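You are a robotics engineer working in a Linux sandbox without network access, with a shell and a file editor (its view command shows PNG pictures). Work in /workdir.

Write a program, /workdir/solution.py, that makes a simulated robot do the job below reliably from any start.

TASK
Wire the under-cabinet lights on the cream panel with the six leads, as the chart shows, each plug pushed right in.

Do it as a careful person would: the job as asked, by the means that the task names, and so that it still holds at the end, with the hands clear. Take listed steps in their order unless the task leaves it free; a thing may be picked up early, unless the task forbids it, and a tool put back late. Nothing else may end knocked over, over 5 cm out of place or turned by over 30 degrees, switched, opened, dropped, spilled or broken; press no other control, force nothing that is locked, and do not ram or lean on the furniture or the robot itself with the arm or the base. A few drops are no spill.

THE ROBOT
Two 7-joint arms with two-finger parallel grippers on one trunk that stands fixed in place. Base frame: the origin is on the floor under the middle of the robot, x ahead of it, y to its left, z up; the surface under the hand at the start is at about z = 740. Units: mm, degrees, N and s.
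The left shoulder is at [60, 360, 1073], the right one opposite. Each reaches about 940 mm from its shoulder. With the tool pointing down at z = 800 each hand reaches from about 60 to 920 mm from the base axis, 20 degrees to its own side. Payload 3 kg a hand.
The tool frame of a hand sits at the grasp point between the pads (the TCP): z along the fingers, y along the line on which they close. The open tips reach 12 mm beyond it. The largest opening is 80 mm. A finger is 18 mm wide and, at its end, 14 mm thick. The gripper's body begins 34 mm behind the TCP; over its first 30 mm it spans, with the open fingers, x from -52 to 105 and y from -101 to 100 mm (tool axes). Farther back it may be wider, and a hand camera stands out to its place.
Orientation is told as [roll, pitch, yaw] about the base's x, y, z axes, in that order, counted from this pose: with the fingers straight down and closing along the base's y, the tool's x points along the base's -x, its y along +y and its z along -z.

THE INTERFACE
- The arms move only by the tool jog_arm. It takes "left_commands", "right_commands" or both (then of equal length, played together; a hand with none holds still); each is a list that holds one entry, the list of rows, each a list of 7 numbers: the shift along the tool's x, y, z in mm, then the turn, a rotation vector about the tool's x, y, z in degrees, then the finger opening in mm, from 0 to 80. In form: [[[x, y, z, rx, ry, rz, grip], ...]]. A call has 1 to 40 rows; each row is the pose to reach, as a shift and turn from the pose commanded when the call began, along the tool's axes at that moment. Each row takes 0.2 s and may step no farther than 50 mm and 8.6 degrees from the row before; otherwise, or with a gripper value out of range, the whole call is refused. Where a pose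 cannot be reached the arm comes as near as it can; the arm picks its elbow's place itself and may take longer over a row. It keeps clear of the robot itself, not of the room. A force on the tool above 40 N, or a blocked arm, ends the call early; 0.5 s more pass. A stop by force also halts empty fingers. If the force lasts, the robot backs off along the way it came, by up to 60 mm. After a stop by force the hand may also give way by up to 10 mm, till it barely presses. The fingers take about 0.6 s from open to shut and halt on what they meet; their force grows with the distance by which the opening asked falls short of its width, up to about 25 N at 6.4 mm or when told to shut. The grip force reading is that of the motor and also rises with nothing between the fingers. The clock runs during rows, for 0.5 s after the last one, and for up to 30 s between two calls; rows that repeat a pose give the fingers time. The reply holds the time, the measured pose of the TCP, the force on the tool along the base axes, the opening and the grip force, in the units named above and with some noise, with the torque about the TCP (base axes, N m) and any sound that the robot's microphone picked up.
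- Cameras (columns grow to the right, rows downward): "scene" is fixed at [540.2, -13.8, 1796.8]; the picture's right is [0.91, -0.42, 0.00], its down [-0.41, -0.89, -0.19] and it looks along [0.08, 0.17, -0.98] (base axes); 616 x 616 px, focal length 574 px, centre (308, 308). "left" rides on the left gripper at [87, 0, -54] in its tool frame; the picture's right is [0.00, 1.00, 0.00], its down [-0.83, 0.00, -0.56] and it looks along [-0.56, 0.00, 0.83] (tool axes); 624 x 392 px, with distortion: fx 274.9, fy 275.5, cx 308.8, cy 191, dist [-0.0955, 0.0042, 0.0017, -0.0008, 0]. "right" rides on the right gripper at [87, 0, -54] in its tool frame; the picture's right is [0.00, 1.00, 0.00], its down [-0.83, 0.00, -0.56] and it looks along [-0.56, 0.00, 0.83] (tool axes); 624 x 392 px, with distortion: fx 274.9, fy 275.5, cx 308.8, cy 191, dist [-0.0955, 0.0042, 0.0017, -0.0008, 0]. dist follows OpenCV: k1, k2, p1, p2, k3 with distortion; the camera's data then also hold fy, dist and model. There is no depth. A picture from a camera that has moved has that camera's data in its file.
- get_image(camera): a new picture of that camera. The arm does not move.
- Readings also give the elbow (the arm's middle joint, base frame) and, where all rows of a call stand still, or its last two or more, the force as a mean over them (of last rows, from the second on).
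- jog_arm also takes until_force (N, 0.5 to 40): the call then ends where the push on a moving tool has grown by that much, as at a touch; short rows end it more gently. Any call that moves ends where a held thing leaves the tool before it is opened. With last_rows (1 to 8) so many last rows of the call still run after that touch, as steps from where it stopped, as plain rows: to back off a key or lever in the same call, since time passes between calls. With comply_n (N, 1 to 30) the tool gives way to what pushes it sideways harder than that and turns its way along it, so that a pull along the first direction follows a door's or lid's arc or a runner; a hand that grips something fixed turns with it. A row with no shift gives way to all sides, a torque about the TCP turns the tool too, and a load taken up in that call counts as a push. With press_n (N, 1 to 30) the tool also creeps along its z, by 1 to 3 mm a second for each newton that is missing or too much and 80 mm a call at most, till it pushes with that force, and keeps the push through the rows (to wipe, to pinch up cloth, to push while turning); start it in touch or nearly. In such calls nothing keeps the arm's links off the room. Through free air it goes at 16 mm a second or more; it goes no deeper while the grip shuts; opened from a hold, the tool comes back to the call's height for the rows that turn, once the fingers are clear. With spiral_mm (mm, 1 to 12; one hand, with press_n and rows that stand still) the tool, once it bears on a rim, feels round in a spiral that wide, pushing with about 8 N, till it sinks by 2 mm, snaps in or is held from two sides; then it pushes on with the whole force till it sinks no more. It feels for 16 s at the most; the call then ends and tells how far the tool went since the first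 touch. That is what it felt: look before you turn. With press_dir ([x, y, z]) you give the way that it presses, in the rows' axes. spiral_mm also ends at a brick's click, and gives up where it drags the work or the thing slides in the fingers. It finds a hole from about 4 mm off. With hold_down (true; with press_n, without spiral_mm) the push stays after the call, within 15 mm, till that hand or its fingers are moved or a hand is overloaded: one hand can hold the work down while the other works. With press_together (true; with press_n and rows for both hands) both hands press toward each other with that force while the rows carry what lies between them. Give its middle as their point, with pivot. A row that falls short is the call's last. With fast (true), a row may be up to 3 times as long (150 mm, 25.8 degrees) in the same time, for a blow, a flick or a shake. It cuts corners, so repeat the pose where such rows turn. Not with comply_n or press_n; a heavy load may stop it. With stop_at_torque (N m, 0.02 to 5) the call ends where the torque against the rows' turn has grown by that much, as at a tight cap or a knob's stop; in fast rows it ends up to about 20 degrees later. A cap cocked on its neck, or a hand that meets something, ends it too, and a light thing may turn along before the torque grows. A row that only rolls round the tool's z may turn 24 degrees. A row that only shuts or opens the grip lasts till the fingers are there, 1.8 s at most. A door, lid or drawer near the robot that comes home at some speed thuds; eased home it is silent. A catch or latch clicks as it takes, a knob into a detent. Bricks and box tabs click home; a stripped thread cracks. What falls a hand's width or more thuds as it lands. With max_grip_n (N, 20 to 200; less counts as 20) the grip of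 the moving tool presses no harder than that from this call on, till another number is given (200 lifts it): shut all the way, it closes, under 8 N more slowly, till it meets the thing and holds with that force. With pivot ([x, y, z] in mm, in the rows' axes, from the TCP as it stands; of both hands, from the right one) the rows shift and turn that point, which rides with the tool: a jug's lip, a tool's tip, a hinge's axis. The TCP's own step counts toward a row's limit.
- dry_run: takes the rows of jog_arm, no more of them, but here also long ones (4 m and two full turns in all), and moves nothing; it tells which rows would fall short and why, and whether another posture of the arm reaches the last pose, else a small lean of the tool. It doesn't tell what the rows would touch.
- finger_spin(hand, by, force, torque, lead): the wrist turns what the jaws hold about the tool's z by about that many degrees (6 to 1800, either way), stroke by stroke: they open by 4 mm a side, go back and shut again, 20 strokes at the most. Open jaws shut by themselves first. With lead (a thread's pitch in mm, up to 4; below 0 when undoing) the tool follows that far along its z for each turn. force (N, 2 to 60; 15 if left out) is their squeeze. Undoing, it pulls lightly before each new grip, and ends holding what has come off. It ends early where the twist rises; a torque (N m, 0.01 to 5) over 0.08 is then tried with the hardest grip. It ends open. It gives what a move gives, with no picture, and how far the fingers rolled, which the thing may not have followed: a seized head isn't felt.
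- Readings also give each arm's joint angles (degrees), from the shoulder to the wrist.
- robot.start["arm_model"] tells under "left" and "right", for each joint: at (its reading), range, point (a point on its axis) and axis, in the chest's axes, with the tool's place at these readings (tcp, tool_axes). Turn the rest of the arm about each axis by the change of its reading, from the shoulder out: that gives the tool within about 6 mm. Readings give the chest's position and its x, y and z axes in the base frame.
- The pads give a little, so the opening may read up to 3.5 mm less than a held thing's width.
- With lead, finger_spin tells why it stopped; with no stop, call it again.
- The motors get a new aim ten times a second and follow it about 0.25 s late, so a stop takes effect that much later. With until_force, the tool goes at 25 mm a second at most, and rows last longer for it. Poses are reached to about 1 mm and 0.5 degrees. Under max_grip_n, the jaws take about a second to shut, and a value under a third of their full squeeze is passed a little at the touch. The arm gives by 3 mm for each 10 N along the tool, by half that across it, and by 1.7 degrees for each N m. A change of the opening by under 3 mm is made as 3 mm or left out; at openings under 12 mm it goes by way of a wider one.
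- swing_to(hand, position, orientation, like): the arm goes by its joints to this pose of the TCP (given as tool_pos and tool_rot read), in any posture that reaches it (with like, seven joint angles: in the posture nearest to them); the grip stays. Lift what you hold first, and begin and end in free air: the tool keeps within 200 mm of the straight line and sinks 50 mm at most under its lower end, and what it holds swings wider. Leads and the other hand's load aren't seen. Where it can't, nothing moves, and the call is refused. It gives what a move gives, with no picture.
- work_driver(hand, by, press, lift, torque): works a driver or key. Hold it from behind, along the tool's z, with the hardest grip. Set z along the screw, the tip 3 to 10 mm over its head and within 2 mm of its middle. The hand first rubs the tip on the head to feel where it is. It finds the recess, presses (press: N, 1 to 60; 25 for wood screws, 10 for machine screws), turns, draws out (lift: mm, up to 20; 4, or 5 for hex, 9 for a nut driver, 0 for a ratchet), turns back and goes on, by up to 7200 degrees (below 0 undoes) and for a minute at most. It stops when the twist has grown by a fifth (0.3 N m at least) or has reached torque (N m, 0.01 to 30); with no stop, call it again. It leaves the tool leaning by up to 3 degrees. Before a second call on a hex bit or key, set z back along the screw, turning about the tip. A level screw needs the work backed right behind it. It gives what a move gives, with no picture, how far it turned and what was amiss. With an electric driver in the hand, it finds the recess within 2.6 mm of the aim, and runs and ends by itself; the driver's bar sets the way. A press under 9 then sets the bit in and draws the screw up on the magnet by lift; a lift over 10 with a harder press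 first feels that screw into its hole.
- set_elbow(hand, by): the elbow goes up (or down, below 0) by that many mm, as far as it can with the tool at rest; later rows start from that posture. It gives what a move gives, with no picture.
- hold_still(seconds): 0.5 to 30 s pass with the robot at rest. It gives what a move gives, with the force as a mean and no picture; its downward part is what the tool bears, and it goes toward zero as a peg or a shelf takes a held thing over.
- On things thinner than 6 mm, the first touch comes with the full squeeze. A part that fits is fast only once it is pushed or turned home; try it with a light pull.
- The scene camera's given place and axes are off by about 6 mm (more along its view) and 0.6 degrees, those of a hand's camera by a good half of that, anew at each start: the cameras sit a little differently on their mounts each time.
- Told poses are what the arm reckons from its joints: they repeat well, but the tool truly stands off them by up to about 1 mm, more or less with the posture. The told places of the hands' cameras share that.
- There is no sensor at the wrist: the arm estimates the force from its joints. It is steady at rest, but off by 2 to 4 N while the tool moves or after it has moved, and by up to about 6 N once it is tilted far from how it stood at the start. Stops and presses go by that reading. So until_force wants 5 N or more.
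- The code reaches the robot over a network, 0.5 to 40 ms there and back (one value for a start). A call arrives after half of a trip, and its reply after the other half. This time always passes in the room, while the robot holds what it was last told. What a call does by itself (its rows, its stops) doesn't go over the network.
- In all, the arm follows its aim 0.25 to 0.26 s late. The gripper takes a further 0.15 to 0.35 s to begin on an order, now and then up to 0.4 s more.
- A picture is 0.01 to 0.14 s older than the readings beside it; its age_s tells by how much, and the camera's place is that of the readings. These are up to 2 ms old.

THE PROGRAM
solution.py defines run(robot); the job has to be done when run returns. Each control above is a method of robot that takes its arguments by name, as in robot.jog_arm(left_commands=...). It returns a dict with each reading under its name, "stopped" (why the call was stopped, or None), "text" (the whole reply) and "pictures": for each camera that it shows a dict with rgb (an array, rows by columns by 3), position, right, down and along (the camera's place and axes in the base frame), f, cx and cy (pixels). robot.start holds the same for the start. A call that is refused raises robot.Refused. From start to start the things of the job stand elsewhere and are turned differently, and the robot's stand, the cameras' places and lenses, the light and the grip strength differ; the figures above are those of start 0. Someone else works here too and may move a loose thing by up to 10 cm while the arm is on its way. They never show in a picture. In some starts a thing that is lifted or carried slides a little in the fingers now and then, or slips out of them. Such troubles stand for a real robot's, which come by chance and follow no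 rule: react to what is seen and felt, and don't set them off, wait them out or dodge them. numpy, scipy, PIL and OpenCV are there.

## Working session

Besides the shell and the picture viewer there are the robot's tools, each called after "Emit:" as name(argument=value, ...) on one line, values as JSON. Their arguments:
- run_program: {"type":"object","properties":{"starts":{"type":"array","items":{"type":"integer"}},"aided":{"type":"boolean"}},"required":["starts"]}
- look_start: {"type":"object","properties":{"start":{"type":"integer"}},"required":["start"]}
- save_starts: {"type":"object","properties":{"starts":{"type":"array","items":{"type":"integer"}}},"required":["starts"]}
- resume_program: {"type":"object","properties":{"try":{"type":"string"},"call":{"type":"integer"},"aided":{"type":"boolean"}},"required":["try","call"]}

Start 0 reads:
time_s: 0.0
left_tool_pos: [475.3, 475.0, 989.6]
left_tool_rot: [0.0, 0.0, 0.0]
left_contact_force: [0.0, 0.0, 0.0]
left_torque: [0.0, 0.0, 0.0]
left_opening: 80.0
left_finger_force: 0.1
left_joint angles: [-17.7, -13.5, 2.2, 146.7, 0.7, 46.8, -16.0]
left_elbow: [67.1, 359.1, 1400.0]
right_tool_pos: [545.3, -15.1, 1012.9]
right_tool_rot: [0.0, 0.0, 0.0]
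right_contact_force: [0.0, 0.0, 0.0]
right_torque: [0.0, 0.0, 0.0]
right_opening: 80.0
right_finger_force: 0.0
right_joint angles: [31.2, 11.3, 4.4, 112.8, -1.0, 55.9, 36.1]
right_elbow: [179.1, -280.9, 1366.9]
chest position: [-0.1, -0.1, 1073.0]
chest axes: [[1.0, 0.0, 0.0], [0.0, 1.0, 0.0], [0.0, 0.0, 1.0]]
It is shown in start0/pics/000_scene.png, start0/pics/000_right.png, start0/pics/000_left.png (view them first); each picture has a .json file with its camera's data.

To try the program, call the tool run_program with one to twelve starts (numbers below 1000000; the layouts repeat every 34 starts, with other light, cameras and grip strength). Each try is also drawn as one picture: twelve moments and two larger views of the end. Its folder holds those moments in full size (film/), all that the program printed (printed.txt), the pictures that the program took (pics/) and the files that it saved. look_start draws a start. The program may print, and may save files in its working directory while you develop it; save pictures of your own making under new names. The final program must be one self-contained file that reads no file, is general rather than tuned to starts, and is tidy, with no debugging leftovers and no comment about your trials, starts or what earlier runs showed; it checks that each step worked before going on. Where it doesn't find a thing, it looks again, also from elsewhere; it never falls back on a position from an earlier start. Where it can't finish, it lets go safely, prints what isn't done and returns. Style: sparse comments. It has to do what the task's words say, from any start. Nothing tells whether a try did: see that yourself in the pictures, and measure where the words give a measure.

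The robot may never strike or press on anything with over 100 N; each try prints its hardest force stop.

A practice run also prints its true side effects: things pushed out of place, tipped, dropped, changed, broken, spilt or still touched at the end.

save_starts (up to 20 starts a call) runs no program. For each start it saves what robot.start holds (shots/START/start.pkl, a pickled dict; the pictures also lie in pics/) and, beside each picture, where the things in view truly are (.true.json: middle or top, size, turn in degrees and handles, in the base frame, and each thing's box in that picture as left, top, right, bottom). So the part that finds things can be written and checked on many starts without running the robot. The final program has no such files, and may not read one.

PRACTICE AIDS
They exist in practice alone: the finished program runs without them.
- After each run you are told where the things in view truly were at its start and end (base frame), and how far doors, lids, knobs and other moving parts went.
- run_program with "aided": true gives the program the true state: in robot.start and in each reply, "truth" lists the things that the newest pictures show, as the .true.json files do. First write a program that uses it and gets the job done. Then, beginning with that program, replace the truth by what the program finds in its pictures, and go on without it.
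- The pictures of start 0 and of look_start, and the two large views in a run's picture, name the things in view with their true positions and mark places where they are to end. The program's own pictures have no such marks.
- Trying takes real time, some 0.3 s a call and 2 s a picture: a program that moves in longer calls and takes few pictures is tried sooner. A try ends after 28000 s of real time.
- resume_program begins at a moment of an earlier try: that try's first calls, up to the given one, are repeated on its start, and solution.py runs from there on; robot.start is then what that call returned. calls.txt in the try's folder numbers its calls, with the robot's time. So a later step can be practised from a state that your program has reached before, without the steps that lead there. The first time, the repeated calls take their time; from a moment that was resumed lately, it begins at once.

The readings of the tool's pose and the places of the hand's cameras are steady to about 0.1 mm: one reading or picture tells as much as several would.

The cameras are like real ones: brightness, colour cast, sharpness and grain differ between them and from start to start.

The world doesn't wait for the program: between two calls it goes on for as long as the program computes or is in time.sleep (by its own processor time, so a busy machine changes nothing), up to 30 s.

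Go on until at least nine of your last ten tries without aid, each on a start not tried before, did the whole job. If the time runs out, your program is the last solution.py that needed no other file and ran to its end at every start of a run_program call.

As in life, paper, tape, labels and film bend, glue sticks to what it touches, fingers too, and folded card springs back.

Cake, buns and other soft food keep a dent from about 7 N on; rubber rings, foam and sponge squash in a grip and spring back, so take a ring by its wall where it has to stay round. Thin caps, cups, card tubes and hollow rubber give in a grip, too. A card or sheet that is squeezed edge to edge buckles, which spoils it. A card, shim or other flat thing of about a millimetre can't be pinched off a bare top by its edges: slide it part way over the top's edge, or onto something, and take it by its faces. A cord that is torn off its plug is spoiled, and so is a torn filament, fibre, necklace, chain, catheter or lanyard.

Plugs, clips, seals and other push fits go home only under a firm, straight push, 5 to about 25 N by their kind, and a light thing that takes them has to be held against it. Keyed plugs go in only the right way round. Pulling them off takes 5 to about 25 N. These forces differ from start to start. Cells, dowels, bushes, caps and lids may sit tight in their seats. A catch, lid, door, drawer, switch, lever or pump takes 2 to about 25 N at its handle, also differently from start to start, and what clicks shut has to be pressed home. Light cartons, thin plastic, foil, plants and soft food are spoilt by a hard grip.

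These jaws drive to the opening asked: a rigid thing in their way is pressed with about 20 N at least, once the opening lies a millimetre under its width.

```bash
cd /workdir; ls -laR . | head -50; cat start0/pics/*.json; nproc; free -g; python3 -c "import cv2, scipy, numpy; print(cv2.__version__, scipy.__version__, numpy.__version__)"
```

```text
.:
total 16
drwxr-xr-x  4 agent agent 4096 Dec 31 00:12 .
drwxr-xr-x 22 root  root  4096 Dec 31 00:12 ..
drwxr-xr-x  2 agent agent 4096 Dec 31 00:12 pics
drwxr-xr-x  3 agent agent 4096 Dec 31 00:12 start0

./pics:
total 8
drwxr-xr-x 2 agent agent 4096 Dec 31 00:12 .
drwxr-xr-x 4 agent agent 4096 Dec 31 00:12 ..

./start0:
total 12
drwxr-xr-x 3 agent agent 4096 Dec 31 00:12 .
drwxr-xr-x 4 agent agent 4096 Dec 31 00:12 ..
drwxr-xr-x 2 agent agent 4096 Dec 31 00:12 pics

./start0/pics:
total 1248
drwxr-xr-x 2 agent agent   4096 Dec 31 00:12 .
drwxr-xr-x 3 agent agent   4096 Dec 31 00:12 ..
-rw-r--r-- 1 agent agent    274 Jan  1  1970 000_left.json
-rw-r--r-- 1 agent agent 307064 Jan  1  1970 000_left.png
-rw-r--r-- 1 agent agent    272 Jan  1  1970 000_right.json
-rw-r--r-- 1 agent agent 365931 Jan  1  1970 000_right.png
-rw-r--r-- 1 agent agent    196 Jan  1  1970 000_scene.json
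-rw-r--r-- 1 agent agent 580344 Jan  1  1970 000_scene.png
{"position": [389.0, 474.8, 1043.3], "right": [-0.0007, 1.0, -0.0013], "down": [0.8272, 0.0013, 0.5619], "along": [0.5619, -0.0007, -0.8272], "f": 274.9, "cx": 308.8, "cy": 191.0, "fy": 275.5, "dist": [-0.0955, 0.0042, 0.0017, -0.0008, 0], "model": "radial", "age_s": 0.047}{"position": [457.7, -14.3, 1066.9], "right": [-0.0008, 1.0, -0.0013], "down": [0.827, 0.0014, 0.5623], "along": [0.5623, -0.0006, -0.827], "f": 274.9, "cx": 308.8, "cy": 191.0, "fy": 275.5, "dist": [-0.0955, 0.0042, 0.0017, -0.0008, 0], "model": "radial", "age_s": 0.021}{"position": [540.2, -13.8, 1796.8], "right": [0.9095, -0.4158, 0.0], "down": [-0.4085, -0.8936, -0.1863], "along": [0.0774, 0.1694, -0.9825], "f": 574.3, "cx": 308.0, "cy": 308.0, "age_s": 0.041}2
               total        used        free      shared  buff/cache   available
Mem:               3           0           3           0           0           3
Swap:              0           0           0
4.12.0 1.16.1 2.3.5
```

View /workdir/start0/pics/000_scene.png

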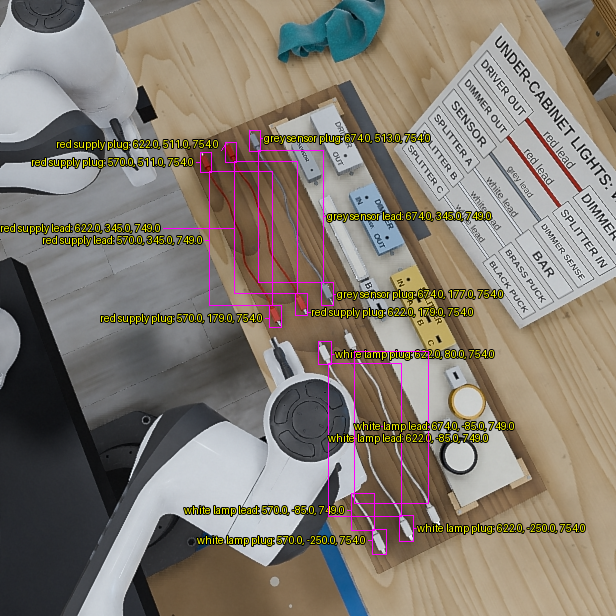

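View /workdir/start0/pics/000_right.png

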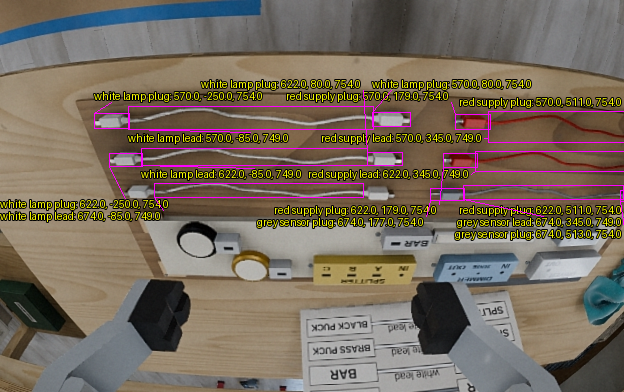

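View /workdir/start0/pics/000_left.png

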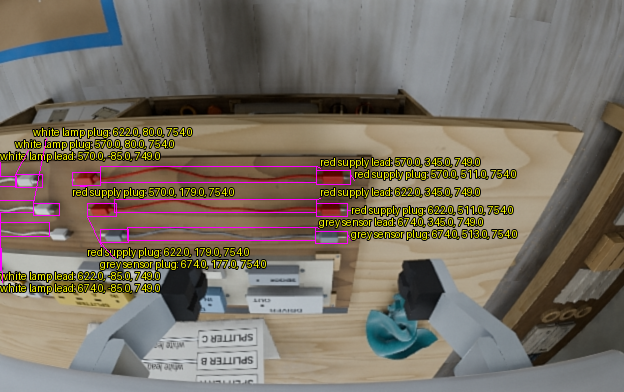

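Emit:
save_starts(starts=[0,1,2,3,4,5,6,7,8,9,10,11,12,13,14,15,16,17,18,19])

```text
shots/0: start.pkl, pics/000_scene.true.json, pics/000_right.true.json, pics/000_left.true.json
shots/1: start.pkl, pics/000_scene.true.json, pics/000_right.true.json, pics/000_left.true.json
shots/2: start.pkl, pics/000_scene.true.json, pics/000_right.true.json, pics/000_left.true.json
shots/3: start.pkl, pics/000_scene.true.json, pics/000_right.true.json, pics/000_left.true.json
shots/4: start.pkl, pics/000_scene.true.json, pics/000_right.true.json, pics/000_left.true.json
shots/5: start.pkl, pics/000_scene.true.json, pics/000_right.true.json, pics/000_left.true.json
shots/6: start.pkl, pics/000_scene.true.json, pics/000_right.true.json, pics/000_left.true.json
shots/7: start.pkl, pics/000_scene.true.json, pics/000_right.true.json, pics/000_left.true.json
shots/8: start.pkl, pics/000_scene.true.json, pics/000_right.true.json, pics/000_left.true.json
shots/9: start.pkl, pics/000_scene.true.json, pics/000_right.true.json, pics/000_left.true.json
shots/10: start.pkl, pics/000_scene.true.json, pics/000_right.true.json, pics/000_left.true.json
shots/11: start.pkl, pics/000_scene.true.json, pics/000_right.true.json, pics/000_left.true.json
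shots/12: start.pkl, pics/000_scene.true.json, pics/000_right.true.json, pics/000_left.true.json
shots/13: start.pkl, pics/000_scene.true.json, pics/000_right.true.json, pics/000_left.true.json
shots/14: start.pkl, pics/000_scene.true.json, pics/000_right.true.json, pics/000_left.true.json
shots/15: start.pkl, pics/000_scene.true.json, pics/000_right.true.json, pics/000_left.true.json
shots/16: start.pkl, pics/000_scene.true.json, pics/000_right.true.json, pics/000_left.true.json
shots/17: start.pkl, pics/000_scene.true.json, pics/000_right.true.json, pics/000_left.true.json
shots/18: start.pkl, pics/000_scene.true.json, pics/000_right.true.json, pics/000_left.true.json
shots/19: start.pkl, pics/000_scene.true.json, pics/000_right.true.json, pics/000_left.true.json
```

Emit:
save_starts(starts=[20,21,22,23,24,25,26,27,28,29,30,31,32,33,34,35,36,37,38,39])

```text
shots/20: start.pkl, pics/000_scene.true.json, pics/000_right.true.json, pics/000_left.true.json
shots/21: start.pkl, pics/000_scene.true.json, pics/000_right.true.json, pics/000_left.true.json
shots/22: start.pkl, pics/000_scene.true.json, pics/000_right.true.json, pics/000_left.true.json
shots/23: start.pkl, pics/000_scene.true.json, pics/000_right.true.json, pics/000_left.true.json
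shots/24: start.pkl, pics/000_scene.true.json, pics/000_right.true.json, pics/000_left.true.json
shots/25: start.pkl, pics/000_scene.true.json, pics/000_right.true.json, pics/000_left.true.json
shots/26: start.pkl, pics/000_scene.true.json, pics/000_right.true.json, pics/000_left.true.json
shots/27: start.pkl, pics/000_scene.true.json, pics/000_right.true.json, pics/000_left.true.json
shots/28: start.pkl, pics/000_scene.true.json, pics/000_right.true.json, pics/000_left.true.json
shots/29: start.pkl, pics/000_scene.true.json, pics/000_right.true.json, pics/000_left.true.json
shots/30: start.pkl, pics/000_scene.true.json, pics/000_right.true.json, pics/000_left.true.json
shots/31: start.pkl, pics/000_scene.true.json, pics/000_right.true.json, pics/000_left.true.json
shots/32: start.pkl, pics/000_scene.true.json, pics/000_right.true.json, pics/000_left.true.json
shots/33: start.pkl, pics/000_scene.true.json, pics/000_right.true.json, pics/000_left.true.json
shots/34: start.pkl, pics/000_scene.true.json, pics/000_right.true.json, pics/000_left.true.json
shots/35: start.pkl, pics/000_scene.true.json, pics/000_right.true.json, pics/000_left.true.json
shots/36: start.pkl, pics/000_scene.true.json, pics/000_right.true.json, pics/000_left.true.json
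shots/37: start.pkl, pics/000_scene.true.json, pics/000_right.true.json, pics/000_left.true.json
shots/38: start.pkl, pics/000_scene.true.json, pics/000_right.true.json, pics/000_left.true.json
shots/39: start.pkl, pics/000_scene.true.json, pics/000_right.true.json, pics/000_left.true.json
```

```bash
cd /workdir; ls -R shots/0; cat shots/0/pics/000_scene.true.json; echo; python3 -c "
import pickle
d=pickle.load(open('shots/0/start.pkl','rb'))
for k,v in d.items():
    if k=='pictures':
        for c,p in v.items(): print(c,{a:(b if a!='rgb' else b.shape) for a,b in p.items()})
    else: print(k,repr(v))
"
```

```text
shots/0:
pics
start.pkl

shots/0/pics:
000_left.json
000_left.png
000_left.true.json
000_right.json
000_right.png
000_right.true.json
000_scene.json
000_scene.png
000_scene.true.json
{"time_s": 0.0, "things": [{"name": "red supply lead", "centre": [570.0, 345.0, 749.0], "corners": [[570.0, 490.0, 754.0], [570.0, 490.0, 754.0], [570.0, 200.0, 754.0], [570.0, 200.0, 754.0]], "top_z": 754.0, "box": [209, 171, 272, 305]}, {"name": "red supply plug", "centre": [570.0, 511.0, 754.0], "size": [16.0, 12.0, 44.0], "yaw": -75.0, "tilt": 90, "foot_top_z": [746.0, 762.0], "box": [200, 152, 211, 172]}, {"name": "red supply plug", "centre": [570.0, 179.0, 754.0], "size": [16.0, 12.0, 44.0], "yaw": -52.0, "tilt": 90, "foot_top_z": [746.0, 762.0], "box": [269, 305, 281, 327]}, {"name": "red supply lead", "centre": [622.0, 345.0, 749.0], "corners": [[622.0, 490.0, 754.0], [622.0, 490.0, 754.0], [622.0, 200.0, 754.0], [622.0, 200.0, 754.0]], "top_z": 754.0, "box": [234, 161, 297, 293]}, {"name": "red supply plug", "centre": [622.0, 511.0, 754.0], "size": [16.0, 12.0, 44.0], "yaw": -75.0, "tilt": 90, "foot_top_z": [746.0, 762.0], "box": [225, 142, 236, 162]}, {"name": "red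 supply plug", "centre": [622.0, 179.0, 754.0], "size": [16.0, 12.0, 44.0], "yaw": -53.0, "tilt": 90, "foot_top_z": [746.0, 762.0], "box": [295, 293, 307, 315]}, {"name": "grey sensor lead", "centre": [674.0, 345.0, 749.0], "corners": [[674.0, 490.0, 754.0], [674.0, 490.0, 754.0], [674.0, 200.0, 754.0], [674.0, 200.0, 754.0]], "top_z": 754.0, "box": [258, 150, 323, 282]}, {"name": "grey sensor plug", "centre": [674.0, 513.0, 754.0], "size": [16.0, 12.0, 48.0], "yaw": -79.0, "tilt": 90, "foot_top_z": [746.0, 762.0], "box": [249, 130, 260, 151]}, {"name": "grey sensor plug", "centre": [674.0, 177.0, 754.0], "size": [16.0, 12.0, 48.0], "yaw": -57.0, "tilt": 90, "foot_top_z": [746.0, 762.0], "box": [321, 282, 333, 305]}, {"name": "white lamp lead", "centre": [570.0, -85.0, 749.0], "corners": [[570.0, 60.0, 754.0], [570.0, 60.0, 754.0], [570.0, -230.0, 754.0], [570.0, -230.0, 754.0]], "top_z": 754.0, "box": [351, 493, 374, 530]}, {"name": "white lamp plug", "centre": [570.0, 80.0, 754.0], "size": [16.0, 12.0, 43.0], "yaw": -71.0, "tilt": 90, "foot_top_z": [746.0, 762.0]}, {"name": "white lamp plug", "centre": [570.0, -250.0, 754.0], "size": [16.0, 12.0, 43.0], "yaw": -59.0, "tilt": 90, "foot_top_z": [746.0, 762.0], "box": [372, 529, 386, 554]}, {"name": "white lamp lead", "centre": [622.0, -85.0, 749.0], "corners": [[622.0, 60.0, 754.0], [622.0, 60.0, 754.0], [622.0, -230.0, 754.0], [622.0, -230.0, 754.0]], "top_z": 754.0, "box": [328, 363, 401, 516]}, {"name": "white lamp plug", "centre": [622.0, 80.0, 754.0], "size": [16.0, 12.0, 43.0], "yaw": -71.0, "tilt": 90, "foot_top_z": [746.0, 762.0], "box": [318, 341, 331, 364]}, {"name": "white lamp plug", "centre": [622.0, -250.0, 754.0], "size": [16.0, 12.0, 43.0], "yaw": -59.0, "tilt": 90, "foot_top_z": [746.0, 762.0], "box": [399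, 515, 413, 541]}, {"name": "white lamp lead", "centre": [674.0, -85.0, 749.0], "corners": [[674.0, 60.0, 754.0], [674.0, 60.0, 754.0], [674.0, -230.0, 754.0], [674.0, -230.0, 754.0]], "top_z": 754.0, "box": [354, 351, 428, 503]}]}
stopped None
text 'time_s: 0.0\nleft_tool_pos: [475.3, 475.0, 989.6]\nleft_tool_rot: [0.0, 0.0, 0.0]\nleft_contact_force: [0.0, 0.0, 0.0]\nleft_torque: [0.0, 0.0, 0.0]\nleft_opening: 80.0\nleft_finger_force: 0.1\nleft_joint angles: [-17.7, -13.5, 2.2, 146.7, 0.7, 46.8, -16.0]\nleft_elbow: [67.1, 359.1, 1400.0]\nright_tool_pos: [545.3, -15.1, 1012.9]\nright_tool_rot: [0.0, 0.0, 0.0]\nright_contact_force: [0.0, 0.0, 0.0]\nright_torque: [0.0, 0.0, 0.0]\nright_opening: 80.0\nright_finger_force: 0.0\nright_joint angles: [31.2, 11.3, 4.4, 112.8, -1.0, 55.9, 36.1]\nright_elbow: [179.1, -280.9, 1366.9]\nchest position: [-0.1, -0.1, 1073.0]\nchest axes: [[1.0, 0.0, 0.0], [0.0, 1.0, 0.0], [0.0, 0.0, 1.0]]'
time_s 0.0
left_tool_pos [475.3, 475.0, 989.6]
left_tool_rot [0.0, 0.0, 0.0]
left_contact_force [0.0, 0.0, 0.0]
left_torque [0.0, 0.0, 0.0]
left_opening 80.0
left_finger_force 0.1
left_joint angles [-17.7, -13.5, 2.2, 146.7, 0.7, 46.8, -16.0]
left_elbow [67.1, 359.1, 1400.0]
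right_tool_pos [545.3, -15.1, 1012.9]
right_tool_rot [0.0, 0.0, 0.0]
right_contact_force [0.0, 0.0, 0.0]
right_torque [0.0, 0.0, 0.0]
right_opening 80.0
right_finger_force 0.0
right_joint angles [31.2, 11.3, 4.4, 112.8, -1.0, 55.9, 36.1]
right_elbow [179.1, -280.9, 1366.9]
chest position [-0.1, -0.1, 1073.0]
chest axes [[1.0, 0.0, 0.0], [0.0, 1.0, 0.0], [0.0, 0.0, 1.0]]
scene {'position': array([ 540.2,  -13.8, 1796.8]), 'right': array([ 0.9095, -0.4158,  0.    ]), 'down': array([-0.4085, -0.8936, -0.1863]), 'along': array([ 0.0774,  0.1694, -0.9825]), 'f': 574.3, 'cx': 308.0, 'cy': 308.0, 'age_s': 0.041, 'rgb': (616, 616, 3)}
right {'position': array([ 457.7,  -14.3, 1066.9]), 'right': array([-8.0e-04,  1.0e+00, -1.3e-03]), 'down': array([0.827 , 0.0014, 0.5623]), 'along': array([ 5.623e-01, -6.000e-04, -8.270e-01]), 'f': 274.9, 'cx': 308.8, 'cy': 191.0, 'fy': 275.5, 'dist': array([-0.0955,  0.0042,  0.0017, -0.0008,  0.    ]), 'model': 'radial', 'age_s': 0.021, 'rgb': (392, 624, 3)}
left {'position': array([ 389. ,  474.8, 1043.3]), 'right': array([-7.0e-04,  1.0e+00, -1.3e-03]), 'down': array([0.8272, 0.0013, 0.5619]), 'along': array([ 5.619e-01, -7.000e-04, -8.272e-01]), 'f': 274.9, 'cx': 308.8, 'cy': 191.0, 'fy': 275.5, 'dist': array([-0.0955,  0.0042,  0.0017, -0.0008,  0.    ]), 'model': 'radial', 'age_s': 0.047, 'rgb': (392, 624, 3)}
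arm_model {'left': {'at': [-17.68, -13.51, 2.22, 146.72, 0.71, 46.79, -16.01], 'range': [[-164.0, 164.0], [-99.0, 99.0], [-164.0, 164.0], [6.0, 174.0], [-164.0, 164.0], [-33.0, 179.0], [-209.0, 119.0]], 'point': [[60.0, 360.0, 0.0], [60.0, 360.0, 0.0], [-10.3, 337.6, 307.3], [67.0, 358.9, 326.5], [390.6, 450.6, 123.7], [390.6, 450.6, 123.7], [475.2, 474.9, 16.7]], 'axis': [[0.0, 0.0, -1.0], [-0.3037, 0.9528, 0.0], [0.2226, 0.071, -0.9723], [-0.2676, 0.9635, 0.0091], [-0.7005, -0.201, 0.6847], [-0.2758, 0.9612, 0.0], [0.0001, 0.0, 1.0]], 'slides': [False, False, False, False, False, False, False], 'tcp': [475.2, 474.9, -83.3], 'tool_axes': [[-1.0, 0.0001, 0.0001], [0.0001, 1.0, 0.0], [-0.0001, 0.0, -1.0]]}, 'right': {'at': [31.22, 11.32, 4.41, 112.8, -1.04, 55.9, 36.13], 'range': [[-164.0, 164.0], [-99.0, 99.0], [-164.0, 164.0], [6.0, 174.0], [-164.0, 164.0], [-33.0, 179.0], [-209.0, 119.0]], 'point': [[60.0, -360.0, 0.0], [60.0, -360.0, 0.0], [113.0, -327.8, 309.9], [178.7, -280.6, 293.7], [473.8, -67.0, 146.8], [473.8, -67.0, 146.8], [544.9, -15.1, 39.9]], 'axis': [[0.0, 0.0, 1.0], [-0.5184, 0.8551, 0.0], [0.1679, 0.1018, 0.9805], [-0.5813, 0.8136, 0.0151], [0.669, 0.4883, -0.5604], [-0.5896, 0.8077, 0.0001], [0.0002, 0.0002, -1.0]], 'slides': [False, False, False, False, False, False, False], 'tcp': [545.0, -15.1, -60.1], 'tool_axes': [[-1.0, 0.0, -0.0002], [0.0, 1.0, 0.0002], [0.0002, 0.0002, -1.0]]}}
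```

```bash
cd /workdir; mkdir -p v; python3 -c "
import cv2, numpy as np
for g in range(4):
    ims=[cv2.imread(f'shots/{i}/pics/000_scene.png') for i in range(g*9,g*9+9)]
    for i,im in enumerate(ims): cv2.putText(im,str(g*9+i),(5,25),0,0.9,(0,0,255),2)
    m=np.vstack([np.hstack(ims[r*3:r*3+3]) for r in range(3)])
    cv2.imwrite(f'v/m{g}.png',m)
"
```

```text
(no output)
```

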